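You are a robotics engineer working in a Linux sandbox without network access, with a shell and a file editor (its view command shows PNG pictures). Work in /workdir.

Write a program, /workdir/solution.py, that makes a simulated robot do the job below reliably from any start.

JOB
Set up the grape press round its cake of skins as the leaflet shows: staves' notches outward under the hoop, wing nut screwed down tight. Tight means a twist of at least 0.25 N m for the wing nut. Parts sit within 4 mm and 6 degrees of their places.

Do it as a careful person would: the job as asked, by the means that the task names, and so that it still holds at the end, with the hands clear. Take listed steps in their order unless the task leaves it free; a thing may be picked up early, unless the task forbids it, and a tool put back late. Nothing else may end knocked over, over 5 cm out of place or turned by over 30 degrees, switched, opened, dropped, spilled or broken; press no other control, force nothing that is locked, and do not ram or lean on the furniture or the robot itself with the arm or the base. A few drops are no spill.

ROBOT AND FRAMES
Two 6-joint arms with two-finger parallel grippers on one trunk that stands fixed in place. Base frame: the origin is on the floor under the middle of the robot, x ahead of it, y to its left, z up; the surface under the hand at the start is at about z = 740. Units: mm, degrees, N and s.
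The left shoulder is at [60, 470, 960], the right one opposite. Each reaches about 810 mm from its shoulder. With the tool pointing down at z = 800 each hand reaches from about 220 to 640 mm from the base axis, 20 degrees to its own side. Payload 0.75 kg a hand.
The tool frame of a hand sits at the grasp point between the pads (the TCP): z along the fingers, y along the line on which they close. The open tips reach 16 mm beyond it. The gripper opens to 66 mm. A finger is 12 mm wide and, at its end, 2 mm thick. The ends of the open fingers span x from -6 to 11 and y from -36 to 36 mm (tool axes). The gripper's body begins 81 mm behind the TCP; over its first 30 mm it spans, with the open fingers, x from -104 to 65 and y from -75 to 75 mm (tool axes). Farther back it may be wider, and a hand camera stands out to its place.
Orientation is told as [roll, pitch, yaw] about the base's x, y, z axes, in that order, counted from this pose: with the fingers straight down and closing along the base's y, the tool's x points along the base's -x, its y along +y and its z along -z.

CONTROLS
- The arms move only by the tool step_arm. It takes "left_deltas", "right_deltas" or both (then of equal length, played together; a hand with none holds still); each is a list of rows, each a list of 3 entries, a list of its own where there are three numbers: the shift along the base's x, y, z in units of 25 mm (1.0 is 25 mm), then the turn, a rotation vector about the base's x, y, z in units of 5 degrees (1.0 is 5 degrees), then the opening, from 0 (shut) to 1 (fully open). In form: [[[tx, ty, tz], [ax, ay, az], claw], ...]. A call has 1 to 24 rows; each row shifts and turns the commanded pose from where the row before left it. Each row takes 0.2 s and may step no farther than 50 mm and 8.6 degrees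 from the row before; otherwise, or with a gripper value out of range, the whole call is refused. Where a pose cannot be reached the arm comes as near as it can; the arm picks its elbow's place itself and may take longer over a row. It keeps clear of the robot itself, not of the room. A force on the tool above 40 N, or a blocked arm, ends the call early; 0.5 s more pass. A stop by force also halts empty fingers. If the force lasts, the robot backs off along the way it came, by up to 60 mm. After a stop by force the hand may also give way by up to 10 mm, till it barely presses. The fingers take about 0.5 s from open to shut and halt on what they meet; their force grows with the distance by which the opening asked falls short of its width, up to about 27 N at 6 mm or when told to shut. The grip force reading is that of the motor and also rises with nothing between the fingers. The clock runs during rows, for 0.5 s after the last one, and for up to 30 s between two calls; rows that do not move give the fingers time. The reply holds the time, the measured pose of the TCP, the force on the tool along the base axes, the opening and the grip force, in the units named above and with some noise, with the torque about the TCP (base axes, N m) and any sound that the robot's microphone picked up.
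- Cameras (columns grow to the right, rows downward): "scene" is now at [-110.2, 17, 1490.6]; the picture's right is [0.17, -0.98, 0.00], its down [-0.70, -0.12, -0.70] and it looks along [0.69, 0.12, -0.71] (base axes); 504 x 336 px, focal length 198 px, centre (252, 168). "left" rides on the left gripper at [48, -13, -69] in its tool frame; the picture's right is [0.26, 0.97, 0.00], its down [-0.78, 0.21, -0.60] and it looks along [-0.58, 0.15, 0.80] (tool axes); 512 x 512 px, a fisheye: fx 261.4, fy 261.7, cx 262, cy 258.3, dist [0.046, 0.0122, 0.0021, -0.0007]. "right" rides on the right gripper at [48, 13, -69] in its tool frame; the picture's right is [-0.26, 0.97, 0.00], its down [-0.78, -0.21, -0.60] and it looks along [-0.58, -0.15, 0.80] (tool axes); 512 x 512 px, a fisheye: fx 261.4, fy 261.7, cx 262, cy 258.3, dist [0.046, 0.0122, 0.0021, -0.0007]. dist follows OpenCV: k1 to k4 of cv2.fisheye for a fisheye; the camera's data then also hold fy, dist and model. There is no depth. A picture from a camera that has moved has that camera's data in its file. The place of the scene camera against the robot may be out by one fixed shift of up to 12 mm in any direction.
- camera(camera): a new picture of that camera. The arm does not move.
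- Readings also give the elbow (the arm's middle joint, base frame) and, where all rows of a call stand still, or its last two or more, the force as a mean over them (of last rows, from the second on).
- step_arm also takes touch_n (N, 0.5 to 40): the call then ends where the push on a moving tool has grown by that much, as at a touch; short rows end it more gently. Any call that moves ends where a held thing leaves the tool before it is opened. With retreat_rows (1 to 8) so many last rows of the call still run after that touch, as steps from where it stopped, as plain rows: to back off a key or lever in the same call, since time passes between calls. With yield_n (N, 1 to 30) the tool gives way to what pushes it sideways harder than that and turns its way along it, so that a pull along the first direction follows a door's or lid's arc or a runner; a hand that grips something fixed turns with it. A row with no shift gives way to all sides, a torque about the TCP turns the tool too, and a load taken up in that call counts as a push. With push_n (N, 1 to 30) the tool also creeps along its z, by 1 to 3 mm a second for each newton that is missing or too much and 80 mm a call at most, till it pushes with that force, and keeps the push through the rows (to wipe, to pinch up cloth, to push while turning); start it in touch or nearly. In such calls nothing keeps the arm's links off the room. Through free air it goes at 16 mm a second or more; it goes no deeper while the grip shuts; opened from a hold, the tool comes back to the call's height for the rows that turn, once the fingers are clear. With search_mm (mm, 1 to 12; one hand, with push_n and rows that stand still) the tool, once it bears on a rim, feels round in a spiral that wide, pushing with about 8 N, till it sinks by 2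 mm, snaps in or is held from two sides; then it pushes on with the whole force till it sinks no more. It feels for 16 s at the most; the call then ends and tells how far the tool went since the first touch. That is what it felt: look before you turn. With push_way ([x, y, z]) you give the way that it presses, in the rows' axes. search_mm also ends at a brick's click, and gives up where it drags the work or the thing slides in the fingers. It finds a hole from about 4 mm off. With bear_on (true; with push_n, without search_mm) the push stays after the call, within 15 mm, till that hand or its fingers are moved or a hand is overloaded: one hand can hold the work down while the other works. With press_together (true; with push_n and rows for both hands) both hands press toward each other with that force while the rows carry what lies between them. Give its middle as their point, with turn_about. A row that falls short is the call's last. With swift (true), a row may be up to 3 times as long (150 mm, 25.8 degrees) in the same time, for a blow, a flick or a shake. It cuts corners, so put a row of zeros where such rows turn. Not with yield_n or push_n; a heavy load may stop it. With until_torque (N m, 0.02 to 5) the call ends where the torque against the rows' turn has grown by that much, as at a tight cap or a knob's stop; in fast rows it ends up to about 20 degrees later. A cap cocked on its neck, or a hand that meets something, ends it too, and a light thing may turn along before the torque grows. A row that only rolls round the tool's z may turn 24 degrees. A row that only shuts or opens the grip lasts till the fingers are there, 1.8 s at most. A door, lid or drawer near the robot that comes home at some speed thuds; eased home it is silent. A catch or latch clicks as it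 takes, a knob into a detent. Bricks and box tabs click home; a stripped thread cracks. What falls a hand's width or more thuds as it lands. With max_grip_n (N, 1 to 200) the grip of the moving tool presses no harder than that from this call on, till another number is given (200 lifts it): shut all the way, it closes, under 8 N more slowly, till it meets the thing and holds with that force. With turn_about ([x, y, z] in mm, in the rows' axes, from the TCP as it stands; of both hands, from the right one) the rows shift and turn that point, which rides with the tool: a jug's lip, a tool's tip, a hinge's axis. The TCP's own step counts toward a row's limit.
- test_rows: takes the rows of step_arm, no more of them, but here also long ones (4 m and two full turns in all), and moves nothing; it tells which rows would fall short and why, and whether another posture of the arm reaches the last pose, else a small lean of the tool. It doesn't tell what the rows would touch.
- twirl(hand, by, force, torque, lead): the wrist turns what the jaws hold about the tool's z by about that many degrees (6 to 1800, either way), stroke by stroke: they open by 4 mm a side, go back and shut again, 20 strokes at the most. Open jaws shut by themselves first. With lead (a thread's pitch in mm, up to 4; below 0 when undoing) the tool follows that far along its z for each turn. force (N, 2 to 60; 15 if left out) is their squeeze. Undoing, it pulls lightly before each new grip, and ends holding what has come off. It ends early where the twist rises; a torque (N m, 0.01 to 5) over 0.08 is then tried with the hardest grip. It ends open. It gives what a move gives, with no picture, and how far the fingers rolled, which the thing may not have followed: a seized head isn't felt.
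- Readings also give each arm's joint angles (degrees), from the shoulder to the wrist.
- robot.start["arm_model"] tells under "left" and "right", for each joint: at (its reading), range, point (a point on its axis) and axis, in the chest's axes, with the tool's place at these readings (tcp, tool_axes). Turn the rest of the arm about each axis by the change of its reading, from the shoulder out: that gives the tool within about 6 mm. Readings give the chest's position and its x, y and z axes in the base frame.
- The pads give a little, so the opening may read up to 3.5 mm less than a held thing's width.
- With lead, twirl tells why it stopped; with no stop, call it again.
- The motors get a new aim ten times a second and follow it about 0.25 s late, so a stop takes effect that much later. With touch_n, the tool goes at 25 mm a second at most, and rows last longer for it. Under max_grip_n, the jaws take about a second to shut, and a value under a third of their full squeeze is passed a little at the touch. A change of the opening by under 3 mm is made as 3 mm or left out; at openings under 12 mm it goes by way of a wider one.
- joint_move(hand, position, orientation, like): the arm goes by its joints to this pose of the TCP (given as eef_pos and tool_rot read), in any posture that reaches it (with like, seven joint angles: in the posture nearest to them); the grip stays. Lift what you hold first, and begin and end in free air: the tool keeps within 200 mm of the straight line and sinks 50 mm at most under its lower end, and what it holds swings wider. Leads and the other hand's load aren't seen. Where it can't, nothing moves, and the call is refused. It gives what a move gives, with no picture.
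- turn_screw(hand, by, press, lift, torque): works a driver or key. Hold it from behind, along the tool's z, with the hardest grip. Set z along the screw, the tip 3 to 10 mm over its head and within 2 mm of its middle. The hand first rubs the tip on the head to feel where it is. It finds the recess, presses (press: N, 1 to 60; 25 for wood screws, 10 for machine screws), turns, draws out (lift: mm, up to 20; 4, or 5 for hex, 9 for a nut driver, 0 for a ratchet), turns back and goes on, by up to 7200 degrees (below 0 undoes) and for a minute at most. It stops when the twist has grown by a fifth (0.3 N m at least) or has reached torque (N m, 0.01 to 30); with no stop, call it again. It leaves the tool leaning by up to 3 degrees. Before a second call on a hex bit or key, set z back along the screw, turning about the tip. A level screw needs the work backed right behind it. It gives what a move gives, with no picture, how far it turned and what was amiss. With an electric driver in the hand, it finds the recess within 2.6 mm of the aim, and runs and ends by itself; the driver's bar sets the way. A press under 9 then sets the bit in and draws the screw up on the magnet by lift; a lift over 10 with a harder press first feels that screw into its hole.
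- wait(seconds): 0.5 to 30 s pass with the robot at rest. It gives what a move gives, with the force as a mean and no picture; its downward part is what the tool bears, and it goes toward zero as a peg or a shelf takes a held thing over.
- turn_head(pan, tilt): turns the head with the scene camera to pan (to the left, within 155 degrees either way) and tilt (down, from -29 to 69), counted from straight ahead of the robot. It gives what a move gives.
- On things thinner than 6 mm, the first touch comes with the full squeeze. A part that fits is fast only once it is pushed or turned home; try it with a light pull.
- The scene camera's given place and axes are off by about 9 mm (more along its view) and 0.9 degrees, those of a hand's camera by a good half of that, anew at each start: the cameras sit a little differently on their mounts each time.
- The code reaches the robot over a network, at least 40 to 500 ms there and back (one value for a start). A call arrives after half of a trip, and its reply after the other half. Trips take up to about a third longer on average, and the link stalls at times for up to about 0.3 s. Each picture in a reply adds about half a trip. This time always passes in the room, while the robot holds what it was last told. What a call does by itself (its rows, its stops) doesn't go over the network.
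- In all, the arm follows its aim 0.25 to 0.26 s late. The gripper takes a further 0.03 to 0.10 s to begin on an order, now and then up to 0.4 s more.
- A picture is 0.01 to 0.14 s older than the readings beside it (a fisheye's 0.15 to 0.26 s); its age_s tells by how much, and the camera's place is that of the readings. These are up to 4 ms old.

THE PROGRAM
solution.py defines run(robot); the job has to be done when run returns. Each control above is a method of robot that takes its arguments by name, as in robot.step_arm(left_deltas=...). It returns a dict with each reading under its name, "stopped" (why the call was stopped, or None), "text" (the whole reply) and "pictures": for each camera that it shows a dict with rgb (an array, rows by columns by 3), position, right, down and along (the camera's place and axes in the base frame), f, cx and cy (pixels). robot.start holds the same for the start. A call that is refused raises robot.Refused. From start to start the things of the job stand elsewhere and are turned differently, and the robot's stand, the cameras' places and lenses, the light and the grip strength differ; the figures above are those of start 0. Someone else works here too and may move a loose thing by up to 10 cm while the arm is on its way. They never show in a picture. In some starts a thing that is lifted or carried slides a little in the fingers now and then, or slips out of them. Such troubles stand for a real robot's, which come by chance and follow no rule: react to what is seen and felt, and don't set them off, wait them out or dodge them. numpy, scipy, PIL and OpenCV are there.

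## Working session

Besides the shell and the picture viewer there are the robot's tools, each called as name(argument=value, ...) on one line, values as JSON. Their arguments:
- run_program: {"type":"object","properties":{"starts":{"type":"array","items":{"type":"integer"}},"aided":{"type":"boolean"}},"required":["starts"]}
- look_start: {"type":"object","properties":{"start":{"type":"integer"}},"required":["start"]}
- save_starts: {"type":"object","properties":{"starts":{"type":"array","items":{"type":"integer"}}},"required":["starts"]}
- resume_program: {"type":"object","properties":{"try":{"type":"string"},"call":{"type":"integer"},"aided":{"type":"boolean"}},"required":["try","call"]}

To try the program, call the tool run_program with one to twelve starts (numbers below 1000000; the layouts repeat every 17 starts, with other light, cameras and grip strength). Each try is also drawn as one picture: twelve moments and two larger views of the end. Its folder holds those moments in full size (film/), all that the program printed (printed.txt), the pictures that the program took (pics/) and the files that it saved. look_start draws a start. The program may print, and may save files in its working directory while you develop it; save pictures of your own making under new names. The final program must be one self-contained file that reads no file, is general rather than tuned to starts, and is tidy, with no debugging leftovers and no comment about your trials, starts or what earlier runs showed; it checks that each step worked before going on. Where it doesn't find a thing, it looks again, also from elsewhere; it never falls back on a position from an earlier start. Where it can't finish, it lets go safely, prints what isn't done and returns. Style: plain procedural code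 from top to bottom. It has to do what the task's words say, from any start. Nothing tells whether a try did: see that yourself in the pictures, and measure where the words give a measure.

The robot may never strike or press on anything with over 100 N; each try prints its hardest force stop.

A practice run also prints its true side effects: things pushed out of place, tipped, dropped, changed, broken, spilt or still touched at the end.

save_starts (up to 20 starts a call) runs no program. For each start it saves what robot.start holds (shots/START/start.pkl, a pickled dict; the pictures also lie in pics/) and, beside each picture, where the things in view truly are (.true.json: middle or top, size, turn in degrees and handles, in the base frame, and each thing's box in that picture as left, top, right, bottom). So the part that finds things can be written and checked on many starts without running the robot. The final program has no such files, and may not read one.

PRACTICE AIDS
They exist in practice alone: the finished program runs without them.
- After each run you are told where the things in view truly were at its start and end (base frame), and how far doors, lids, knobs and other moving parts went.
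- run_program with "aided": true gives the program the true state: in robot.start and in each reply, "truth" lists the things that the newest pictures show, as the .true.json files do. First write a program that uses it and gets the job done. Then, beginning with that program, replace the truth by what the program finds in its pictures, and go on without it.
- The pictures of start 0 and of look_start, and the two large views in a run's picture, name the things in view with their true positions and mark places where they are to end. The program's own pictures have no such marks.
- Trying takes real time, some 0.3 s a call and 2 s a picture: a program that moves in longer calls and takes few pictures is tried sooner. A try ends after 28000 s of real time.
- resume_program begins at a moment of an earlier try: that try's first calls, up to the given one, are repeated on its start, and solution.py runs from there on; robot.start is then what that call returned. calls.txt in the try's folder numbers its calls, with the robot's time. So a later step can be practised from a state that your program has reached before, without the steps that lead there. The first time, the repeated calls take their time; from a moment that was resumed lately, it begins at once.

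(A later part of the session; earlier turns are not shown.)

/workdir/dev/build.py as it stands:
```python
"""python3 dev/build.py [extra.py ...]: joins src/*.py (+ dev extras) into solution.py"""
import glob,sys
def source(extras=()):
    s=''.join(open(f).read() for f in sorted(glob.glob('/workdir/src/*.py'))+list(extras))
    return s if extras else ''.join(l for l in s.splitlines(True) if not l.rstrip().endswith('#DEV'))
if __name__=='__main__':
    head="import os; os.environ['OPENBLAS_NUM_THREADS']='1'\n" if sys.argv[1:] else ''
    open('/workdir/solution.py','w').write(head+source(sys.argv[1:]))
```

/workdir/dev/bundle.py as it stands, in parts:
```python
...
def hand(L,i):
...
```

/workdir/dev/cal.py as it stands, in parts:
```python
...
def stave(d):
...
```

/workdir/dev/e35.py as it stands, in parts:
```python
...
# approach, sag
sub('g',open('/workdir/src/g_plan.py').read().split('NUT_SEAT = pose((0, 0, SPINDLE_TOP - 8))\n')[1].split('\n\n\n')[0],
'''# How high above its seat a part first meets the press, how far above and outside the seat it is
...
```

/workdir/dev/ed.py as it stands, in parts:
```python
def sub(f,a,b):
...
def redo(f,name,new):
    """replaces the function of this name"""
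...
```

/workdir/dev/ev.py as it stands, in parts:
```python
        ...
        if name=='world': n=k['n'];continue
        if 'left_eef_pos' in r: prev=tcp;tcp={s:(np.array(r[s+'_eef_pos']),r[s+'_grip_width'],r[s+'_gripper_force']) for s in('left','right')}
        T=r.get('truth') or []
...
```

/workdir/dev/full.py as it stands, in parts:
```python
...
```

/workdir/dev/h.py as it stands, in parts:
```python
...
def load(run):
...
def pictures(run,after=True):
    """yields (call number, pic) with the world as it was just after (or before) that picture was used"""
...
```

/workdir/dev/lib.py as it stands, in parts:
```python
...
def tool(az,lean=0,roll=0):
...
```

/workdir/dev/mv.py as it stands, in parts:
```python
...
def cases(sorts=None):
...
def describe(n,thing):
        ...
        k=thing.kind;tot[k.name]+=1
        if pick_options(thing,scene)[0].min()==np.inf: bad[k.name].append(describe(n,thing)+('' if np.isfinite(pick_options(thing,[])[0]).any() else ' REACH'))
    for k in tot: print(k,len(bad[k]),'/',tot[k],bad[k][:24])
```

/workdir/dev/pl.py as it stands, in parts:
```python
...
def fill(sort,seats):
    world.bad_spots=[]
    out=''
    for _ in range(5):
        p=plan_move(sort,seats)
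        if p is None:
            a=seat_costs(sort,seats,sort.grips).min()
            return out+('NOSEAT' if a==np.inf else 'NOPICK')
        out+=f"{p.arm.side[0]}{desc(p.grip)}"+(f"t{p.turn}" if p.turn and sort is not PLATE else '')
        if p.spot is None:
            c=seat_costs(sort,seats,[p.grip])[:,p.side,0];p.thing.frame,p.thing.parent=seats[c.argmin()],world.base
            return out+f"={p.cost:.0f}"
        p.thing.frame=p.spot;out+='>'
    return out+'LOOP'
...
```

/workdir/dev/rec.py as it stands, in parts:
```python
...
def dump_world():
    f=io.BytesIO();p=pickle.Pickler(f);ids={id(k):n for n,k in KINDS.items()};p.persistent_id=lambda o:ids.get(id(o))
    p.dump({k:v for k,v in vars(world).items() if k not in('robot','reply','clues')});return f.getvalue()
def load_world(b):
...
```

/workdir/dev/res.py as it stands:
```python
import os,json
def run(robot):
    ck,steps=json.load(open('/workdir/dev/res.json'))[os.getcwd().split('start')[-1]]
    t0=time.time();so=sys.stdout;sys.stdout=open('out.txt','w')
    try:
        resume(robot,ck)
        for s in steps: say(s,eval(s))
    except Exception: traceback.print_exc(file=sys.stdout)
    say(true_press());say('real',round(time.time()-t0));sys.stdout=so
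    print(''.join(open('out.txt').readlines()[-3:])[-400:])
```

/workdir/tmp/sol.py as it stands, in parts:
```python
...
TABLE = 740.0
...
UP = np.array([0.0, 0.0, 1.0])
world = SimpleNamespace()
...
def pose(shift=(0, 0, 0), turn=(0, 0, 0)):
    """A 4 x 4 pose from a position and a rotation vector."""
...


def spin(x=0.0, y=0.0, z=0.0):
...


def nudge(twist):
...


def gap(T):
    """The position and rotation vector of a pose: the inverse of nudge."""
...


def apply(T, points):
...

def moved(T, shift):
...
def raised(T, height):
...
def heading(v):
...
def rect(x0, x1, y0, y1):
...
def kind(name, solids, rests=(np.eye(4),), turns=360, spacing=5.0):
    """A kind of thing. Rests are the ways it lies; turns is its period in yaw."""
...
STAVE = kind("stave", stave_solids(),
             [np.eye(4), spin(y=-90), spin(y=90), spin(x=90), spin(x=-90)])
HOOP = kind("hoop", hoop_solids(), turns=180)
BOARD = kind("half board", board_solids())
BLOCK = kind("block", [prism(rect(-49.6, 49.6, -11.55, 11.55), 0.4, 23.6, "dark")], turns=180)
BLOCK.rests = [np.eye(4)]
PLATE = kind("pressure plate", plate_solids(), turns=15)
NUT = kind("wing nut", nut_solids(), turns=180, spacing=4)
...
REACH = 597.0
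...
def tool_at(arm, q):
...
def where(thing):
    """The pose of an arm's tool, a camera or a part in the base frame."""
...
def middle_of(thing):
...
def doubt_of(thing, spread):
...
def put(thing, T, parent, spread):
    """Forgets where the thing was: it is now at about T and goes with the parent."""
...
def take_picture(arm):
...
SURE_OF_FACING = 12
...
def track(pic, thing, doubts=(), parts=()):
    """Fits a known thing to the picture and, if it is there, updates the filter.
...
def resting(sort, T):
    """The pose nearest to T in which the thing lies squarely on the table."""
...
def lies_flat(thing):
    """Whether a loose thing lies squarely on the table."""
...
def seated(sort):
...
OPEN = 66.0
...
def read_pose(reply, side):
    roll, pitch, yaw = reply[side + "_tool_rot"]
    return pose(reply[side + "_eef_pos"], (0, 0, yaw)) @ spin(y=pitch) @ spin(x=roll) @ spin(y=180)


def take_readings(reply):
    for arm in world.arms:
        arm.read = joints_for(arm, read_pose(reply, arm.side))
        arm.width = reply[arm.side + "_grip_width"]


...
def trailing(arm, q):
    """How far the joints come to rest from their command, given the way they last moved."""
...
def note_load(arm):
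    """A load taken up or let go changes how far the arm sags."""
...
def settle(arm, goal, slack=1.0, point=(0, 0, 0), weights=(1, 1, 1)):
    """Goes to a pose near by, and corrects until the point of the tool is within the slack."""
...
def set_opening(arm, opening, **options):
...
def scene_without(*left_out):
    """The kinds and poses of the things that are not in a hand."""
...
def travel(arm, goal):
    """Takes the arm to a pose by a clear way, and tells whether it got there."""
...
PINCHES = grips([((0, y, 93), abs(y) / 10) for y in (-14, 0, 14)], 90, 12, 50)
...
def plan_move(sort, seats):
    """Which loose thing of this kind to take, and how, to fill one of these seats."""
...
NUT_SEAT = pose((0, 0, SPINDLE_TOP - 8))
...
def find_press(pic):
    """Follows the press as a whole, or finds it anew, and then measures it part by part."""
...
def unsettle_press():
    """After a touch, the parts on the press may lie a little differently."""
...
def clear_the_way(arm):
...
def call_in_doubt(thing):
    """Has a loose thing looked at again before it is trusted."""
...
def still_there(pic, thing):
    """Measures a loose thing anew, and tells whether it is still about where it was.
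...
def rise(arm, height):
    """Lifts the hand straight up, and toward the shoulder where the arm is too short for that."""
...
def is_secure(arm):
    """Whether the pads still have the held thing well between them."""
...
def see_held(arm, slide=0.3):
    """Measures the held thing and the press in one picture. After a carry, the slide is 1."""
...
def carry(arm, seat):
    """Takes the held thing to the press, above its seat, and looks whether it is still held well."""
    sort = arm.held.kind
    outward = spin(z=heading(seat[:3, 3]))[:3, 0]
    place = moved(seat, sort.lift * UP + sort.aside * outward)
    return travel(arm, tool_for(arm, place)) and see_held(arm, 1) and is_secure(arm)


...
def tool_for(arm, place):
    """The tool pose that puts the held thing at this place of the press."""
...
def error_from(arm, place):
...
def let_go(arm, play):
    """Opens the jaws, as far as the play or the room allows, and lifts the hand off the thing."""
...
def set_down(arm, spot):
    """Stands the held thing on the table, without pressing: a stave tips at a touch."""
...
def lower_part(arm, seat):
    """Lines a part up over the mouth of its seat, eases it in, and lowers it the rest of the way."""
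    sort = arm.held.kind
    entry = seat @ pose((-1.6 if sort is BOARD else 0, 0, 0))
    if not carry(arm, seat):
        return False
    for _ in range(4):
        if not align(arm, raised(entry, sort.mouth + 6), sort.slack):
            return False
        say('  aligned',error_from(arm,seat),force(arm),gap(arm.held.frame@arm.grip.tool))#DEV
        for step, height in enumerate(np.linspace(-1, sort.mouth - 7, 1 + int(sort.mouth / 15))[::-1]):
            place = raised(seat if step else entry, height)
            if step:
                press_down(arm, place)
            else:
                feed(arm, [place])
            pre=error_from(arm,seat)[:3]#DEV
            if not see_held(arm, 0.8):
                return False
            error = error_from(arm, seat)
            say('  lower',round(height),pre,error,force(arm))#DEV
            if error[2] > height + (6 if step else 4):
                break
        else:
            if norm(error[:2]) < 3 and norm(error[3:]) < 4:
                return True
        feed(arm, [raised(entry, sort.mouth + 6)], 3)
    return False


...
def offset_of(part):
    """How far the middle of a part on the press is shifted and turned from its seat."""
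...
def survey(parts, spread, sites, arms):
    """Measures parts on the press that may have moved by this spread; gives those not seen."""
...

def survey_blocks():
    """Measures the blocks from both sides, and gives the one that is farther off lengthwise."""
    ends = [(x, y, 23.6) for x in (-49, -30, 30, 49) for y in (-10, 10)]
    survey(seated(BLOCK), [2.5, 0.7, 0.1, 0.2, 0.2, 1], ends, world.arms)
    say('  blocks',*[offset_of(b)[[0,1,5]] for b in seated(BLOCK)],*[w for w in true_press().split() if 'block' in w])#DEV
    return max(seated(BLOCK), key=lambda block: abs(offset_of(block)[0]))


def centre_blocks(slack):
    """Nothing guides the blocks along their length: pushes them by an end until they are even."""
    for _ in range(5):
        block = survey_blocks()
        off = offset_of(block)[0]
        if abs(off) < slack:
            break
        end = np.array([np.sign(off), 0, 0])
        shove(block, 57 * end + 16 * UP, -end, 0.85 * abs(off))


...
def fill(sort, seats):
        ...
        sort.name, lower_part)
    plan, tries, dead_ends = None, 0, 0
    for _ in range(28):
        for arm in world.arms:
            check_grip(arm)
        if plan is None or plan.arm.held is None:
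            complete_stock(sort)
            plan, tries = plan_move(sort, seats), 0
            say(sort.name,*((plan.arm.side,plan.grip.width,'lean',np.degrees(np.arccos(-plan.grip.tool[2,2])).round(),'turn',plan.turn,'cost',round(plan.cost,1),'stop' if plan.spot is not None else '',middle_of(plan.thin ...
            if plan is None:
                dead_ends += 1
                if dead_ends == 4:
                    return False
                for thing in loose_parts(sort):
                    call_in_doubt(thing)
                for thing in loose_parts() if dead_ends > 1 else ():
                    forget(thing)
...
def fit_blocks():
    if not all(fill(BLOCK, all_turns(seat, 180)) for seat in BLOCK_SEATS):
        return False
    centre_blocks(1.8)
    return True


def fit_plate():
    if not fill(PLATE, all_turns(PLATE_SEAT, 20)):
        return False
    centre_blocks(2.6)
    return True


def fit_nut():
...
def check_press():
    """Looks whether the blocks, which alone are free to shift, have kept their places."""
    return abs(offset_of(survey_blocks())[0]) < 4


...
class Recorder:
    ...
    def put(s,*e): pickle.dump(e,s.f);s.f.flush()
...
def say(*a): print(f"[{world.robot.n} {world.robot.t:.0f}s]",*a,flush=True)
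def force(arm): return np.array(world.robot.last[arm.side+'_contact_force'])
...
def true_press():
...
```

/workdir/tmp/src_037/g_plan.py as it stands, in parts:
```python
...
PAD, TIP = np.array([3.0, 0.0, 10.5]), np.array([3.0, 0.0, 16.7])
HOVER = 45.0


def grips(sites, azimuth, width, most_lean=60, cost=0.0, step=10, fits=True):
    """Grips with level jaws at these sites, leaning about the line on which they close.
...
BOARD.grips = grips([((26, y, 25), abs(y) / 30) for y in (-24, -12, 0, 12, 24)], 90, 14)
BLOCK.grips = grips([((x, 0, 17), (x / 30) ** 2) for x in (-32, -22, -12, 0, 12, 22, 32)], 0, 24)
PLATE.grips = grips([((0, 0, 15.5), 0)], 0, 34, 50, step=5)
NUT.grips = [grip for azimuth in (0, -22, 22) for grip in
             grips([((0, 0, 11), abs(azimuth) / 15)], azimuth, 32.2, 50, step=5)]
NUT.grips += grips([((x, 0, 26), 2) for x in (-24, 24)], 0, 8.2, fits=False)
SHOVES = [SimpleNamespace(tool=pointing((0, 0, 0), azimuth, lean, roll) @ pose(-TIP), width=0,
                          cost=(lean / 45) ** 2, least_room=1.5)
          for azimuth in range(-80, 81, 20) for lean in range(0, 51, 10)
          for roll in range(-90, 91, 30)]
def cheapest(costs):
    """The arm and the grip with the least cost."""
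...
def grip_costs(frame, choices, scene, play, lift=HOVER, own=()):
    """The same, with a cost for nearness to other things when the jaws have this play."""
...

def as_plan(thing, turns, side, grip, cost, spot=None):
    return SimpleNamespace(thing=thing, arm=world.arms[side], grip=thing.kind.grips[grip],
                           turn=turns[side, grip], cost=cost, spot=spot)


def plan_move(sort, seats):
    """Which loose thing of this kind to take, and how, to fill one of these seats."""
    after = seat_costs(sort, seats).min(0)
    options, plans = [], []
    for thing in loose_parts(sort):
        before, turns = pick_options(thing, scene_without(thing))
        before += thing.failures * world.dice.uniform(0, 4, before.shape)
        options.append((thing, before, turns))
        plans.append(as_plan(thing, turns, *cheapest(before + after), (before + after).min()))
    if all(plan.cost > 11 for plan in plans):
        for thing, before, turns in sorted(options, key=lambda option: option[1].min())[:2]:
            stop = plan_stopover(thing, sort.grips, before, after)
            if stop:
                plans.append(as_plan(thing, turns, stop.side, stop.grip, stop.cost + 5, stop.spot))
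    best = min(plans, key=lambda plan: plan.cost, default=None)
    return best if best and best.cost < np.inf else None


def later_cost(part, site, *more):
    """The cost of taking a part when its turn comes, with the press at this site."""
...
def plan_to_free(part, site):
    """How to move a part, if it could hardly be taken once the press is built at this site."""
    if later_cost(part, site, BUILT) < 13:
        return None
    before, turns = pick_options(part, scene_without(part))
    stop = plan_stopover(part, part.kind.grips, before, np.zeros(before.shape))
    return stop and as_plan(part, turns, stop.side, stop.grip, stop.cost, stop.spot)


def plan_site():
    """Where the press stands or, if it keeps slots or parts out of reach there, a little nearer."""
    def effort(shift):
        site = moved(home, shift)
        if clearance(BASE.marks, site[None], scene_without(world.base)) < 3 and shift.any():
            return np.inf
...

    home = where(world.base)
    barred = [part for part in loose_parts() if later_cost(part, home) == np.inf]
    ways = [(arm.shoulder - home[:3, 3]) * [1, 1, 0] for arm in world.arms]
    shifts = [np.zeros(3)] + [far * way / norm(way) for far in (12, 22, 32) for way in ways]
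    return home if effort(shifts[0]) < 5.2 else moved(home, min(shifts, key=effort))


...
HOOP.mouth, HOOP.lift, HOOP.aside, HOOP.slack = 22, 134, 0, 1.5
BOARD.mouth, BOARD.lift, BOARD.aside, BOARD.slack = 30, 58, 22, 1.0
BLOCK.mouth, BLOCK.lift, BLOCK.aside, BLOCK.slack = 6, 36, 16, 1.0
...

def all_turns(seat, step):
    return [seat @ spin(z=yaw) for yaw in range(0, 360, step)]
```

```bash
cd /workdir/dev; cat > e41.py <<'EOF'
from ed import *
sub('b','rect(-49.6, 49.6, -11.55, 11.55), 0.4, 23.6, "dark")], turns=180)\nBLOCK.rests = [np.eye(4)]','rect(-49.8, 49.8, -11.75, 11.75), 0.3, 23.8, "dark")], turns=180)\nBLOCK.rests = [np.eye(4)]')
sub('g','HOVER = 45.0\n','HOVER, LAST_RESORT = 45.0, 20.0\n')
sub('g','''BLOCK.grips = grips([((x, 0, 17), (x / 30) ** 2) for x in (-32, -22, -12, 0, 12, 22, 32)], 0, 24)
''','''BLOCK.grips = grips([((x, 0, 17), (x / 30) ** 2) for x in (-32, -22, -12, 0, 12, 22, 32)], 0, 24)
SLIDES = grips([((x, 0, 17), abs(x) / 30) for x in (-42, -32, -22, 22, 32, 42)], 0, 24, 50)
# A low lens sees a block end on, and loses its far end in the gloss.
for each in BLOCK.grips + SLIDES:
    each.cost += max(60 - apply(each.tool, (48, 0, -69))[2], 0) / 7
''')
sub('g','''NUT.grips += grips([((x, 0, 26), 2) for x in (-24, 24)], 0, 8.2, fits=False)
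''','''NUT.grips += grips([((x, 0, 26), 2) for x in (-24, 24)], 0, 8.2, fits=False)
NUT.grips += [grip for azimuth in (-40, 40) for grip in
              grips([((0, 0, 12), 5)], azimuth, 32.2, 50, fits=False)]
''')
redo('g','turned','''
def approach(swing=0, tip=0, play=22, cost=0):
    """A way to aim open jaws at a thing, which they will swing or tip as they close."""
    return SimpleNamespace(swing=swing, tip=tip, play=play, cost=cost)


def swung(thing, angle):
    """The pose of a thing, turned about its own upright through its middle."""
    return where(thing) @ pose(thing.kind.middle, angle * UP) @ pose(-thing.kind.middle)


def tipped(grip, angle):
    """A grip with the jaws out of level by this angle."""
    pad = apply(grip.tool, PAD)
    turn = pose(pad + abs(angle) / 7 * UP, angle * np.cross(UP, grip.tool[:3, 1])) @ pose(-pad)
    return SimpleNamespace(tool=turn @ grip.tool, width=grip.width, least_room=grip.least_room)
''')
redo('g','pick_options','''
def approaches(thing):
    sort, T = thing.kind, where(thing)
    swings = range(0, 360, sort.turns) if sort in (PLATE, HOOP) else [0]
    ways = [approach(swing) for swing in swings]
    if len(swings) == 1 and T[2, 2] > 0.9 and T[2, 3] < TABLE + 2.5:
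        ways += [approach(swing, play=22 + abs(swing) / 2, cost=abs(swing) / 6 - 1)
                 for swing in (-15, 15, -30, 30)]
        ways += [approach(tip=tip, play=26, cost=LAST_RESORT + abs(tip) / 10)
                 for tip in (-12, 12, -24, 24)]
    return ways + [approach(swing, play=11, cost=LAST_RESORT + 2) for swing in swings]


def pick_options(thing, scene):
    """For each arm and grip, the least cost of taking the thing, and the approach that gives it."""
    sort, ways = thing.kind, approaches(thing)
    costs = np.full((len(ways), 2, len(sort.grips)), np.inf)
    for cost, way in zip(costs, ways):
        if way.cost < costs.min() + LAST_RESORT / 2:
            choices = [tipped(grip, way.tip) if way.tip else grip for grip in sort.grips]
            cost[:] = grip_costs(swung(thing, way.swing), choices, scene, way.play,
                                 own=[(sort, where(thing))])
            cannot_swing = way.swing and sort not in (PLATE, HOOP)
            cost += [np.inf if cannot_swing and grip.width > 30 else way.cost + grip.cost
                     for grip in sort.grips]
    return costs.min(0), np.array(ways)[costs.argmin(0)]
''')
sub('g','''            cannot_swing = way.swing and sort not in (PLATE, HOOP)
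            cost += [np.inf if cannot_swing and grip.width > 30 else way.cost + grip.cost
                     for grip in sort.grips]
''','''            widest = 30 if way.swing and sort is not PLATE else OPEN
            cost += [np.inf if grip.width > widest else way.cost + grip.cost for grip in sort.grips]
''')
redo('g','as_plan','''
def as_plan(thing, ways, side, grip, cost, spot=None):
    return SimpleNamespace(thing=thing, arm=world.arms[side], grip=thing.kind.grips[grip],
                           way=ways[side, grip], cost=cost, spot=spot)
''')
s=open('/workdir/src/g_plan.py').read()
s=s.replace('before, turns','before, ways').replace('as_plan(thing, turns','as_plan(thing, ways').replace('as_plan(part, turns','as_plan(part, ways')
s=s.replace('if later_cost(part, home) == np.inf]','if later_cost(part, home) > LAST_RESORT]')
s=s.replace('''    ways = [(arm.shoulder - home[:3, 3]) * [1, 1, 0] for arm in world.arms]
    shifts = [np.zeros(3)] + [far * way / norm(way) for far in (12, 22, 32) for way in ways]''','''    lines = [(arm.shoulder - home[:3, 3]) * [1, 1, 0] for arm in world.arms]
    shifts = [np.zeros(3)] + [far * line / norm(line) for far in (12, 22, 32) for line in lines]''')
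s=s.replace('''BOARD.mouth, BOARD.lift''','''BOARD.inward, BLOCK.inward, PLATE.inward = 1.6, 1.0, 0
BOARD.mouth, BOARD.lift''')
open('/workdir/src/g_plan.py','w').write(s)
redo('i','pick','''
def take_hold(arm, thing, grip, way):
    """Closes the jaws on a thing, by sight, and tells whether they have it."""
    def goal(height):
        return raised(swung(thing, way.swing), height) @ tipped(grip, way.tip).tool

    opening = grip.width + way.play
    thing.facing = min(thing.facing, SURE_OF_FACING)
    clear_the_way(arm)
    set_opening(arm, min(opening, arm.opening))
    if not travel(arm, goal(HOVER)):
        return False
    set_opening(arm, opening)
    pic = take_picture(arm)
    if not (find_press(pic) and still_there(pic, thing)):
        return False
    settle(arm, goal(22), way.play / 9, PAD)
    if not still_there(take_picture(arm), thing):
        rise(arm, HOVER - 22)
        return False
    settle(arm, goal(5), way.play / 11, PAD)
    track(take_picture(arm), thing, [doubt_of(thing, [3, 3, 0.3, 0.2, 0.2, 3])])
    settle(arm, goal(0), 1.2, PAD)
    miss = gap(inv(where(arm)) @ goal(0)) * [1, 0, 1, 0, 1, 0]
    set_opening(arm, 0)
    set_opening(arm, 0)
    if not -4.5 < arm.width - grip.width < 2.5:
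        set_opening(arm, opening)
        rise(arm, HOVER)
        call_in_doubt(thing)
        return False
    put(thing, where(arm) @ nudge(miss) @ inv(grip.tool), arm, [1.5, 1.5, 1.5, 2.5, 2.5, 2.5])
    arm.held, arm.grip, arm.gripped = thing, grip, arm.width
    return True


def pick(plan):
    """Lifts a thing as planned, and tells whether it is in the hand."""
    arm, thing = plan.arm, plan.thing
    from_table, T = lies_flat(thing), where(thing)
    if not take_hold(arm, thing, plan.grip, plan.way):
        return False
    thing.facing *= T[2, 2] > 0.9
    world.at_work, world.clues = True, {}
    note_load(arm)
    lift = HOVER if T[2, 3] < TABLE + 60 else thing.kind.lift
    if not (rise(arm, lift) and see_held(arm, 1)):
        return False
    if from_table and not (plan.way.tip or is_secure(arm)):
        say('  SLID')#DEV
        set_down(arm, resting(thing.kind, where(thing)))
    return arm.held is not None
''')
sub('i','''    settle(arm, goal(22), way.play / 9, PAD)''','''    settle(arm, goal(22), min(way.play / 9, 2.5), PAD)''')
sub('i','''    settle(arm, goal(5), way.play / 11, PAD)''','''    settle(arm, goal(5), min(way.play / 11, 2), PAD)''')
sub('i','''    outward = spin(z=heading(seat[:3, 3]))[:3, 0]
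    place = moved(seat, sort.lift * UP + sort.aside * outward)
''','''    place = moved(seat, sort.lift * UP + sort.aside * outward(seat))
''')
sub('g','''def all_turns(''','''def outward(seat):
    return spin(z=heading(seat[:3, 3]))[:3, 0]


def all_turns(''')
sub('j','''    entry = seat @ pose((-1.6 if sort is BOARD else 0, 0, 0))
''','''    entry = moved(seat, -sort.inward * outward(seat))
''')
redo('j','survey_blocks','''
def misfit(block):
    """How far a block is off its place, with a turn of three degrees counting as two mm."""
    off = offset_of(block)
    return max(np.hypot(off[0], off[1] / 1.5), abs(off[5]) / 1.5)


def survey_blocks():
    """Measures the blocks from both sides, and gives the one that is farther off its place."""
    ends = [(x, y, 23.6) for x in (-49, -30, 30, 49) for y in (-10, 10)]
    survey(seated(BLOCK), [2.5, 1, 0.1, 0.2, 0.2, 1.5], ends, world.arms)
    say('  blocks',*[offset_of(b)[[0,1,5]] for b in seated(BLOCK)],*[w for w in true_press().split() if 'block' in w])#DEV
    return max(seated(BLOCK), key=misfit)


def slide_home(block):
    """Takes hold of a block where it lies on the cleats, and slides it squarely into its place."""
    T, way = where(block), approach(play=12)
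    costs = grip_costs(T, SLIDES, scene_without(block), way.play, own=[(BLOCK, T)])
    side, index = cheapest(costs + [grip.cost for grip in SLIDES])
    arm = world.arms[side]
    say('  slide',arm.side,round(costs.min(),1),apply(SLIDES[index].tool,PAD),np.degrees(np.arccos(-SLIDES[index].tool[2,2])).round())#DEV
    if costs.min() < np.inf and take_hold(arm, block, SLIDES[index], way):
        say('  held',error_from(arm,block.seat),force(arm))#DEV
        settle(arm, tool_for(arm, block.seat), 0.6, block.frame[:3, 3], (1, 1, 0.3))
        say('  slid',error_from(arm,block.seat),force(arm))#DEV
        let_go(arm, way.play)
        put(block, where(world.base) @ block.seat, world.base, [1.5, 1.5, 0.3, 0.4, 0.4, 2])
''')
redo('j','centre_blocks','''
def centre_blocks(slack):
    """Little guides the blocks: slides them until they lie even and square."""
    for _ in range(5):
        block = survey_blocks()
        if misfit(block) < slack:
            break
        slide_home(block)
''')
sub('j',"'turn',plan.turn,","'way',plan.way.swing,plan.way.tip,plan.way.play,")
sub('z','centre_blocks(1.8)','centre_blocks(2.0)')
sub('z','centre_blocks(2.6)','centre_blocks(2.8)')
sub('z','return abs(offset_of(survey_blocks())[0]) < 4','return misfit(survey_blocks()) < 4')
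EOF
python3 e41.py; sed -i 's/f"t{p.turn}" if p.turn and sort is not PLATE else/f"t{p.way.swing}:{p.way.tip}:{p.way.play}" if p.way.cost else/' pl.py
python3 - <<'EOF'
s=open('/workdir/dev/mv.py').read()
s=s.replace("""        if pick_options(thing,scene)[0].min()==np.inf: bad[k.name].append(describe(n,thing)+('' if np.isfinite(pick_options(thing,[])[0]).any() else ' REACH'))""",
"""        c,w=pick_options(thing,scene);w=w[cheapest(c)]
        if c.min()>LAST_RESORT: bad[k.name].append(describe(n,thing)+(' NONE' if c.min()==np.inf else f' tip{w.tip} play{w.play}'))""")
open('/workdir/dev/mv.py','w').write(s)
EOF
time python3 mv.py
```

```text
stave 1 / 135 ['12:[672.  -6.] r768 rel-17 NONE']
hoop 0 / 106 []
half board 4 / 134 ['7:[ 757. -387.] r702 rel-11 tip24 play26', '7:[ 756. -375.] r703 rel-12 tip24 play26', '9:[ 643. -117.] r682 rel55 tip-24 play26', '9:[ 630. -126.] r666 rel55 tip-24 play26']
block 5 / 136 ['6:[ 753. -476.] r693 rel-76 NONE', '6:[ 800. -485.] r740 rel-76 NONE', '6:[ 803. -542.] r746 rel-71 NONE', '6:[ 799. -573.] r746 rel-69 NONE', '12:[ 704. -543.] r648 rel-87 tip24 play26']
pressure plate 0 / 136 []
wing nut 7 / 136 ['4:[717. 193.] r713 rel-84 NONE', '6:[656. -18.] r748 rel28 NONE', '6:[633. -38.] r717 rel28 NONE', '13:[596. -32.] r692 rel34 NONE', '13:[601. -43.] r689 rel35 NONE', '13:[596.  -7.] r708 rel32 NONE', '13:[600.  -5.] r713 rel32 NONE']
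real	4m23.987s
user	4m22.905s
sys	0m0.836s
```

```bash
cd /workdir/dev; cat > e42.py <<'EOF'
from ed import *
sub('g','''        ways += [approach(tip=tip, play=26, cost=LAST_RESORT + abs(tip) / 10)
                 for tip in (-12, 12, -24, 24)]
''','''        ways += [approach(swing, tip, 26 + abs(swing) / 2, LAST_RESORT + abs(tip) / 10 + abs(swing) / 6)
                 for swing in (0, -30, 30) for tip in (-12, 12, -24, 24)]
''')
sub('g','''NUT.grips += [grip for azimuth in (-40, 40)''','''NUT.grips += grips([((0, 0, 25), LAST_RESORT + 6)], 90, 60, fits=False)
NUT.grips += [grip for azimuth in (-40, 40)''')
EOF
python3 e42.py; cat > mv2.py <<'EOF'
from mv import *
for n,thing,scene in cases([NUT,BLOCK]):
    d=describe(n,thing)
    if n not in (4,6,12,13) or int(d.split(' r')[1].split()[0])<640: continue
    c,w=pick_options(thing,scene);i=cheapest(c);w=w[i];g=thing.kind.grips[i[1]]
    if c.min()>LAST_RESORT: print(thing.kind.name,d,c.min().round(1),vars(w),g.width)
for n,get in pictures('037:72'):
    if n==822: pic=get()
t=time.time();p=plan_move(NUT,all_turns(NUT_SEAT,20));print(p.arm.side,vars(p.way),p.grip.width,p.cost,p.spot is not None,time.time()-t)
EOF
time python3 mv2.py
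```

```text
wing nut 4:[717. 193.] r713 rel-84 33.0 {'swing': 30, 'tip': -24, 'play': 41.0, 'cost': 27.4} 8.2
block 6:[ 753. -476.] r693 rel-76 30.8 {'swing': 30, 'tip': -24, 'play': 41.0, 'cost': 27.4} 24
block 6:[ 800. -485.] r740 rel-76 inf {'swing': 0, 'tip': 0, 'play': 22, 'cost': 0} 24
block 6:[ 803. -542.] r746 rel-71 inf {'swing': 0, 'tip': 0, 'play': 22, 'cost': 0} 24
block 6:[ 799. -573.] r746 rel-69 inf {'swing': 0, 'tip': 0, 'play': 22, 'cost': 0} 24
wing nut 6:[656. -18.] r748 rel28 inf {'swing': 0, 'tip': 0, 'play': 22, 'cost': 0} 32.2
wing nut 6:[633. -38.] r717 rel28 inf {'swing': 0, 'tip': 0, 'play': 22, 'cost': 0} 32.2
block 12:[ 704. -543.] r648 rel-87 24.2 {'swing': 0, 'tip': 24, 'play': 26.0, 'cost': 22.4} 24
wing nut 13:[596. -32.] r692 rel34 34.2 {'swing': 30, 'tip': -24, 'play': 41.0, 'cost': 27.4} 8.2
wing nut 13:[601. -43.] r689 rel35 inf {'swing': 0, 'tip': 0, 'play': 22, 'cost': 0} 32.2
wing nut 13:[596.  -7.] r708 rel32 31.8 {'swing': 30, 'tip': -12, 'play': 41.0, 'cost': 26.2} 8.2
wing nut 13:[600.  -5.] r713 rel32 32.0 {'swing': 30, 'tip': -12, 'play': 41.0, 'cost': 26.2} 8.2
left {'swing': 0, 'tip': -24, 'play': 26.0, 'cost': 22.4} 8.2 35.23352449707326 True 6.730944395065308
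real	0m12.062s
user	0m11.725s
sys	0m0.320s
```

```bash
cd /workdir; cat > dev/res.json <<'EOF'
{"72":["037_start72/ck_nut0.pkl",["fit_nut()"]],
 "77":["037_start77/ck_plate0.pkl",["centre_blocks(2.0)","centre_blocks(0.9)","fit_plate()","centre_blocks(0.5)"]]}
EOF
sed -i "s/k not in('robot','reply','clues')/k not in('robot','reply','clues')/" dev/rec.py; python3 dev/build.py dev/rec.py dev/full.py dev/res.py; cat > dev/lost.py <<'EOF'
from h import *
for d in sorted(glob.glob('/workdir/runs/03[2-47]_start*')):
    run=os.path.basename(d).replace('_start',':');n=0;w={'left':66,'right':66};p={};T=[];pend=None
    for name,k,r in load(run):
        if name=='world': n=k['n'];continue
        if r.get('truth'):
            if pend and name=='camera':
                s,m,a,b,t0,rows,T0=pend
                new=[t for t in r['truth'] if t['name']==t0['name'] and all(norm(np.subtract(t['centre'],o['centre']))>5 for o in T0 if o is not t0 and o['name']==t0['name'])]
                t=min(new,key=lambda t:norm(np.subtract(t['centre'],t0['centre'])),default=None)
                if t: print(run,m,t0['name'].split()[-1],'tcp',np.int32(a),'>',np.int32(b),rows,'was',np.int32(t0['centre']),'now',np.int32(t['centre']),t['tilt']);pend=None
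            T=r['truth']
        if 'left_eef_pos' not in r: continue
        for s in w:
            rows=k.get(s+'_deltas')
            if rows and rows[0][2]==0 and 1.5<w[s]<40 and r[s+'_grip_width']<1.2 and norm(np.subtract(p[s],r[s+'_eef_pos']))>3 and T:
                pend=(s,n+1,p[s],r[s+'_eef_pos'],min(T,key=lambda t:norm(np.subtract(t['centre'],p[s]))),len(rows),T)
            w[s],p[s]=r[s+'_grip_width'],r[s+'_eef_pos']
EOF
cd dev; python3 lost.py
```

```text
032:20 262 nut tcp [525 263 861] > [ 440   89 1058] 21 was [593 170 757] now [593 170 757] 0
033:34 354 hoop tcp [ 384 -192  758] > [ 386 -192  802] 7 was [ 336 -241  749] now [ 336 -241  749] 0
033:34 690 block tcp [ 501 -288  765] > [ 503 -286  816] 7 was [ 513 -318  752] now [ 513 -318  752] 0
033:38 143 stave tcp [403 112 840] > [403 113 878] 7 was [394 104 791] now [370  63 746] 90
033:38 167 base tcp [ 383   67 1013] > [320 -33 932] 16 was [500 -39 840] now [500 -39 840] 0
033:38 254 stave tcp [517 337 841] > [518 337 884] 7 was [519 334 791] now [519 334 791] 0
033:40 613 stave tcp [305 -33 839] > [303 -32 881] 7 was [310 -89 760] now [310 -88 759] 90
033:44 596 stave tcp [488 268 758] > [488 267 803] 7 was [502 265 746] now [502 265 746] 90
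034:62 632 board tcp [ 521 -266  775] > [ 523 -265  820] 7 was [ 540 -279  760] now [ 540 -279  760] 0
034:62 740 block tcp [ 485 -523  810] > [ 513 -353  955] 24 was [ 408 -481  752] now [ 408 -481  752] 180
037:68 528 block tcp [ 448 -504  767] > [ 449 -504  812] 7 was [ 465 -486  752] now [ 465 -486  752] 0
037:69 263 stave tcp [629 358 883] > [623 356 915] 24 was [627 346 791] now [626 345 791] 0
037:73 641 block tcp [ 563 -458  809] > [ 583 -444  859] 24 was [ 533 -452  752] now [ 533 -452  752] 180
037:73 683 block tcp [ 511 -480  764] > [ 511 -480  809] 7 was [ 533 -452  752] now [ 531 -454  797] 180
```

resume_program(try="037_start77", call=721, aided=true)

```text
start 77: the program ran to its end; ended at 2181 s after 373 calls; force stops 0; side effects: none; picture: runs/038_start77/film.png
truly, at the start (base frame, mm): press base middle [535.0, 10.0, 840.0], turned -90.0 degrees; oak stave middle [381.0, -36.0, 791.0], turned 15.0 degrees; oak stave middle [474.0, 492.0, 791.0], turned 49.0 degrees; oak stave middle [445.0, 314.0, 796.0], turned -90.0 degrees; oak stave middle [621.0, 434.0, 791.0], turned 83.0 degrees; oak stave middle [675.0, 30.0, 791.0], turned 97.0 degrees; oak stave middle [391.0, 79.0, 791.0], turned 176.0 degrees; oak stave middle [358.0, 151.0, 791.0], turned -166.0 degrees; oak stave middle [511.0, 438.0, 791.0], turned 0.0 degrees; iron hoop middle [419.0, -254.0, 749.0], turned -83.0 degrees; half board middle [595.0, -170.0, 760.0], turned 86.0 degrees; dark block middle [685.0, -262.0, 752.0], turned 134.0 degrees; half board middle [568.0, -305.0, 760.0], turned 90.0 degrees; dark block middle [655.0, -421.0, 752.0], turned 38.0 degrees; pressure plate middle [401.0, -412.0, 750.0], turned 20.0 degrees; wing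 nut middle [623.0, 272.0, 757.0], turned -58.0 degrees
truly, at the end (base frame, mm): press base middle [518.0, -12.0, 840.0], turned -90.0 degrees; oak stave middle [579.0, -12.0, 817.0], turned 0.0 degrees; oak stave middle [561.0, 31.0, 817.0], turned 45.0 degrees; oak stave middle [475.0, -55.0, 817.0], turned -135.0 degrees; oak stave middle [475.0, 31.0, 817.0], turned 135.0 degrees; oak stave middle [456.0, -12.0, 817.0], turned 180.0 degrees; oak stave middle [517.0, -73.0, 817.0], turned -90.0 degrees; oak stave middle [561.0, -55.0, 817.0], turned -45.0 degrees; oak stave middle [518.0, 49.0, 817.0], turned 90.0 degrees; iron hoop middle [518.0, -12.0, 855.0], turned -91.0 degrees; half board middle [515.0, -38.0, 860.0], turned -93.0 degrees; dark block middle [497.0, -12.0, 888.0], turned -91.0 degrees; half board middle [517.0, 16.0, 860.0], turned 89.0 degrees; dark block middle [538.0, -12.0, 888.0], turned 91.0 degrees; pressure plate middle [518.0, -12.0, 910.0], turned 137.0 degrees; wing nut middle [623.0, 272.0, 757.0], turned -58.0 degrees
[1094 2181s] centre_blocks(0.5) None
[1094 2181s] base [518. -12.] -90.0 est[-5.4  6.2] 61/0 61/0 61/0 61/0 62/0 61/0 61/0 61/0 hoop(0.0,0.0,115,-1,0) board(-3.0,-26.0,120,-3,0) block(-21.0,0.0,148,-1,0) board(-1.0,28.0,120,-1,0) block(20.0,0.0,148,1,0) plate(0.0,0.0,170,-43,0)
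[1094 2181s] real 663
```

```bash
cd /workdir; cut -c1-170 runs/038_start77/out.txt
```

```text
[732 1496s]   blocks [ 0.9  0.9 -0.3] [-1.4  1.5  6.3] block(-20.0,-1.7,148,0,0) block(21.0,-2.4,148,7,0)
[732 1496s]   slide right 2.2 [-42.   0.  17.] 50.0
[747 1517s]   held [-1.3 -0.1  0.5 -1.2  0.1  6.4] [0.5 0.1 4.4]
[752 1523s]   slid [ 0.7  0.3  0.9  0.1 -0.1  0. ] [-2.6 -0.7  2.6]
[764 1556s]   blocks [ 0.4  1.1 -0.3] [ 1.2  1.3 -0.3] block(-20.0,-1.7,148,0,0) block(20.0,0.7,148,1,0)
[764 1556s] centre_blocks(2.0) None
[776 1588s]   blocks [ 0.9  1.  -0. ] [1.1 1.6 0.6] block(-20.0,-1.7,148,0,0) block(20.0,0.7,148,1,0)
[776 1588s]   slide right 3.5 [-42.   0.  17.] 50.0
[788 1605s]   held [ 0.9  1.2  0.3 -0.  -0.   0.7] [ 0.3 -1.7  3.5]
[793 1610s]   slid [ 0.3  0.2  0.5  0.1 -0.1  0.1] [ 6.7  3.4 -1.5]
[806 1645s]   blocks [1.  1.2 0.1] [ 0.7 -0.1  0. ] block(-20.0,-1.7,148,0,0) block(22.0,-0.4,148,0,0)
[806 1645s]   slide left 2.5 [-42.   0.  17.] 30.0
[823 1674s]   held [5.8 2.3 0.3 1.6 0.5 0.5] [-4.   4.1  2. ]
[827 1679s]   slid [-0.  -0.2  0.8  0.2 -0.1 -0.1] [-1.2  0.8  0.4]
[838 1704s]   blocks [-4.8 -1.   0.3] [ 0.6  0.  -0.5] block(-21.9,4.4,148,0,0) block(21.0,-0.4,148,0,0)
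[838 1704s]   slide left 1.5 [-42.   0.  17.] 30.0
[854 1732s]   held [-3.8 -1.   0.1  1.3  0.3  0.5] [-2.5  2.   3.2]
[855 1733s]   slid [-0.2 -0.4  0.7  0.  -0.2 -0. ] [-5.5  4.3 -0.6]
[865 1756s]   blocks [-0.2 -1.  -0.4] [ 0.4  0.4 -0.5] block(-22.0,0.4,148,0,0) block(21.0,-0.4,148,-1,0)
[865 1756s] centre_blocks(0.9) None
[865 1756s] checkpoint plate0
[865 1756s] pressure plate right 34 lean 40.0 way 285 0 22 cost 2.7  [ 402.7 -411.2  750. ]
[881 1779s]   pick True 33.4 [-0.3 -0.  -0.1  1.  -0.1  1.3]
[893 1798s]   aligned [ 0.4 -0.4 49.9 -0.  -0.2 -0. ] [ 1.9  1.3 -5.3] [-0.3  0.  -0.1  1.4  0.1  1.9]
[895 1801s]   lower 37 [ 0.2 -0.1 38.2] [ 0.3 -0.3 38.  -0.1 -0.3  0.2] [ 0.5  1.4 -0.5]
[897 1808s]   deeper 4 [-2.9 -2.5 -1.5]
[898 1808s]   lower 18 [ 0.8 -0.4 16.2] [ 0.5 -0.2 15.9  0.   0.1 -0.1] [-2.9 -2.5 -1.5]
[900 1812s]   lower -1 [ 0.8 -0.4  1.6] [ 0.6 -0.6  1.8  0.1 -0.  -0. ] [ 1.  -1.   0.4]
[903 1816s]   seated? [ 0.9 -0.8  0.2  0.1  0.2 -1.2] ('true-base', array([  0.,  -1., 170.]), 136.0, 0, 'est', array([  0.5,  -0. , 169.5]))
[915 1850s]   blocks [-1.  -0.2  0.6] [ 0.5 -0.1 -0.4] block(-22.0,0.4,148,0,0) block(21.0,-0.4,148,-1,0)
[915 1850s] fit_plate() True
[926 1882s]   blocks [-0.6 -0.3  0.5] [ 0.7  0.1 -0.9] block(-22.0,0.4,148,0,0) block(21.0,-0.4,148,-1,0)
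[926 1882s]   slide left 2.5 [42.  0. 17.] 40.0
[941 1909s]   held [ 1.2 -0.5 -0.2 -0.8  0.1 -0.8] [-3.3  1.4  0.6]
[946 1914s]   slid [ 0.8 -0.7 -0.  -0.  -0.1  0.1] [-2.4  2.1  1. ]
[958 1942s]   blocks [-1.1 -0.4  0.4] [ 0.1 -0.  -0.1] block(-22.0,0.4,148,0,0) block(22.0,-0.4,148,0,0)
[958 1942s]   slide left 1.7 [-42.   0.  17.] 30.0
[980 1977s]   held [ 4.   1.7  1.4  1.1 -0.1 -0.1] [2.4 0.3 0.8]
[985 1982s]   slid [ 1.2 -0.8  0.6  0.1 -0.  -0.1] [-5.3  3.5 -0.5]
[996 2009s]   blocks [-2.7 -2.5 -0.9] [ 0.5  0.6 -2.5] block(-24.0,2.4,148,-1,0) block(21.0,-0.4,148,-2,0)
[996 2009s]   slide left 1.6 [-42.   0.  17.] 30.0
[1018 2045s]   held [-1.6 -3.9  0.4  0.8 -0.7 -0.9] [ 5.7 -5.1  0.8]
[1021 2048s]   slid [-0.2  0.  -0.2 -0.4  0.2 -0. ] [-5.5  5.3  1. ]
[1032 2074s]   blocks [-1.6  0.4  0.5] [ 0.3  0.8 -2.2] block(-21.0,1.4,148,0,0) block(21.0,-0.4,148,-2,0)
[1032 2074s]   slide left 1.6 [-42.   0.  17.] 30.0
[1067 2138s]   blocks [ 0.2  0.8 -2.8] [-1.3  0.5 -4.2] block(-21.0,0.0,148,-2,0) block(20.0,0.0,148,-3,0)
[1067 2138s]   slide left 3.4 [42.  0. 17.] 40.0
[1087 2172s]   held [-0.9  0.1 -1.1 -0.5  0.1 -4.2] [-0.1  0.3  1.8]
[1092 2178s]   slid [-0.1  0.8 -1.   0.2 -0.  -0.2] [-6.6  3.3 -0.7]
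[1094 2181s] centre_blocks(0.5) None
[1094 2181s] base [518. -12.] -90.0 est[-5.4  6.2] 61/0 61/0 61/0 61/0 62/0 61/0 61/0 61/0 hoop(0.0,0.0,115,-1,0) board(-3.0,-26.0,120,-3,0) block(-21.0,0.0,148,-1,0) boa
[1094 2181s] real 663
```

resume_program(try="037_start72", call=809, aided=true)

```text
start 72: the program ran to its end; ended at 2065 s after 66 calls; force stops 0; side effects: none; picture: runs/039_start72/film.png
truly, at the start (base frame, mm): press base middle [500.0, -39.0, 840.0], turned 79.0 degrees; oak stave middle [323.0, 92.0, 791.0], turned -154.0 degrees; oak stave middle [400.0, 113.0, 791.0], turned 60.0 degrees; oak stave middle [519.0, 334.0, 791.0], turned -25.0 degrees; oak stave middle [411.0, 438.0, 791.0], turned -169.0 degrees; oak stave middle [452.0, 367.0, 791.0], turned 86.0 degrees; oak stave middle [511.0, 216.0, 791.0], turned 175.0 degrees; oak stave middle [319.0, 388.0, 791.0], turned 159.0 degrees; oak stave middle [648.0, 126.0, 791.0], turned 63.0 degrees; iron hoop middle [385.0, -287.0, 749.0], turned -87.0 degrees; half board middle [606.0, -224.0, 760.0], turned -86.0 degrees; dark block middle [505.0, -333.0, 752.0], turned 87.0 degrees; half board middle [614.0, -323.0, 760.0], turned -67.0 degrees; dark block middle [599.0, -432.0, 752.0], turned -138.0 degrees; pressure plate middle [423.0, -488.0, 750.0], turned -9.0 degrees; wing nut middle [619.0, 194.0, 757.0], turned -107.0 degrees
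truly, at the end (base frame, mm): press base middle [500.0, -39.0, 840.0], turned 80.0 degrees; oak stave middle [560.0, -50.0, 817.0], turned -10.0 degrees; oak stave middle [534.0, -89.0, 817.0], turned -55.0 degrees; oak stave middle [449.0, -74.0, 817.0], turned -145.0 degrees; oak stave middle [465.0, 11.0, 817.0], turned 125.0 degrees; oak stave middle [488.0, -99.0, 817.0], turned -101.0 degrees; oak stave middle [440.0, -28.0, 817.0], turned 170.0 degrees; iron hoop middle [500.0, -40.0, 855.0], turned -100.0 degrees; half board middle [494.0, -64.0, 860.0], turned -100.0 degrees; dark block middle [521.0, -45.0, 888.0], turned 80.0 degrees; half board middle [504.0, -13.0, 860.0], turned 79.0 degrees; dark block middle [479.0, -36.0, 888.0], turned -103.0 degrees; pressure plate middle [500.0, -39.0, 910.0], turned -14.0 degrees; wing nut middle [500.0, -39.0, 949.0], turned 49.0 degrees; leaflet middle [825.0, -42.0, 873.0], turned -80.0 degrees; stave holder middle [432.0, 238.0, 749.0], turned -90.0 degrees
[875 2064s] fit_nut() True
[875 2064s] base [500. -39.] 80.0 est[ 4.  -4.9] 61/0 60/0 61/0 62/0 61/0 61/0 61/0 61/0 hoop(0.2,-1.0,115,0,0) board(-1.6,-25.7,120,0,0) block(21.7,-2.3,148,0,0) board(-0.6,26.3,120,-1,0) block(-21.2,-0.7,148,-3,0) plate(0.0,0.0,170,-4,0) nut(0.0,0.0,209,-31,0)
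[875 2064s] real 144
```

```bash
cd /workdir/dev; cat > e43.py <<'EOF'
from ed import *
redo('j','pinch','''
def straddle(place, choices, play):
    """Takes a hand's open jaws round something at this place of the press, and gives that arm."""
    costs = grip_costs(where(world.base) @ place, choices, scene_without(), play)
    side, index = cheapest(costs + [grip.cost for grip in choices])
    arm, grip = world.arms[side], choices[index]

    def goal(height):
        return raised(where(world.base) @ place, height) @ grip.tool

    if costs.min() == np.inf or not clear_the_way(arm):
        return None
    set_opening(arm, grip.width + play)
    if not travel(arm, goal(HOVER)):
        return None
    for height in (20, 0, 0):
        find_press(take_picture(arm))
        settle(arm, goal(height), 0.8, PAD)
    say('  astride',arm.side,round(costs.min(),1),apply(grip.tool,PAD),gap(inv(goal(0))@where(arm)),force(arm))#DEV
    return arm


def withdraw(arm, opening):
    set_opening(arm, opening)
    unsettle_press()
    rise(arm, HOVER)


def pinch(stave):
    """Pinches a leaning stave to the hoop: if merely pushed, it would drag the hoop along."""
    arm = straddle(stave.seat, PINCHES, 18)
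    if arm:
        set_opening(arm, PINCHES[0].width)
        withdraw(arm, PINCHES[0].width + 18)
    return arm
''')
redo('j','slide_home','''
def slide_home(block):
    """Grips a block where it lies on the cleats, and slides it squarely into its place."""
    place = block.frame
    arm = straddle(place, SLIDES, 14)
    if arm:
        set_opening(arm, 0)
        press = where(world.base)
        goal = press @ block.seat @ inv(press @ place) @ where(arm)
        middle = apply(inv(where(arm)) @ press @ place, BLOCK.middle)
        settle(arm, goal, 0.6, middle, (1, 1, 0.3))
        say('  slid',arm.width,gap(inv(goal)@where(arm)),force(arm))#DEV
        withdraw(arm, SLIDES[0].width + 14)
        put(block, where(world.base) @ block.seat, world.base, [1.5, 1.5, 0.3, 0.4, 0.4, 2])
    return arm
''')
sub('j','''        if misfit(block) < slack:
            break
        slide_home(block)
''','''        if misfit(block) < slack or not slide_home(block):
            break
''')
# take_hold is needed by pick alone
redo('i','take_hold','''
def take_hold(plan):
    """Closes the jaws on a thing, by sight, and tells whether they have it."""
    arm, thing, grip, way = plan.arm, plan.thing, plan.grip, plan.way

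    def goal(height):
        return raised(swung(thing, way.swing), height) @ tipped(grip, way.tip).tool

    opening = grip.width + way.play
    thing.facing = min(thing.facing, SURE_OF_FACING)
    clear_the_way(arm)
    set_opening(arm, min(opening, arm.opening))
    if not travel(arm, goal(HOVER)):
        return False
    set_opening(arm, opening)
    pic = take_picture(arm)
    if not (find_press(pic) and still_there(pic, thing)):
        return False
    settle(arm, goal(22), min(way.play / 9, 2.5), PAD)
    if not still_there(take_picture(arm), thing):
        rise(arm, HOVER - 22)
        return False
    settle(arm, goal(5), min(way.play / 11, 2), PAD)
    track(take_picture(arm), thing, [doubt_of(thing, [3, 3, 0.3, 0.2, 0.2, 3])])
    settle(arm, goal(0), 1.2, PAD)
    miss = gap(inv(where(arm)) @ goal(0)) * [1, 0, 1, 0, 1, 0]
    set_opening(arm, 0)
    set_opening(arm, 0)
    if not -4.5 < arm.width - grip.width < 2.5:
        set_opening(arm, opening)
        rise(arm, HOVER)
        call_in_doubt(thing)
        return False
    put(thing, where(arm) @ nudge(miss) @ inv(grip.tool), arm, [1.5, 1.5, 1.5, 2.5, 2.5, 2.5])
    arm.held, arm.grip, arm.gripped = thing, grip, arm.width
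    return True
''')
sub('i','take_hold(arm, thing, plan.grip, plan.way)','take_hold(plan)')
EOF
python3 e43.py; cat > drop.py <<'EOF'
# practice only: lets parts go in the middle of a carry, to exercise the recovery
_send,_travel=send,travel
chance=np.random.default_rng(int(os.getcwd().split('start')[-1])) if (os:=__import__('os')) else 0
dropping=[False,0]
def travel(arm,goal):
    dropping[0]=arm.held is not None and dropping[1]<4 and chance.random()<(.13 if arm.held.kind is STAVE else .22)
    try: return _travel(arm,goal)
    finally: dropping[0]=False
def send(arm,rows,**o):
    if not dropping[0]: return _send(arm,rows,**o)
    dropping[0]=False;dropping[1]+=1;k=max(1,int(len(rows)*chance.random()**1.5))
    say('DROP',arm.held.kind.name,k,len(rows),'from',middle_of(arm.held))
    wide=(arm.grip.width+14)/OPEN;still=[[0,0,0],[0,0,0]]
    for r in rows[k:][::-1]: arm.command=pose(arm.command[:3,3]-25*np.array(r[0]))@pose(turn=-5*np.array(r[1]))@pose(-arm.command[:3,3])@arm.command
    _send(arm,rows[:k-1]+[rows[k-1][:2]+[wide]]+[still+[wide]]*3+[still+[0]]*5);say('  dropped at',middle_of(arm.held))
    arm.way,arm.adrift=np.zeros(6),True;arm.command=tool_at(arm,arm.read-trailing(arm,arm.read))
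    return 'the thing left the tool'
EOF
cd ..; cat > dev/res.json <<'EOF'
{"77":["037_start77/ck_plate0.pkl",["centre_blocks(2.0)","centre_blocks(0.9)"]]}
EOF
python3 dev/build.py dev/rec.py dev/full.py dev/res.py
```

```text
(no output)
```

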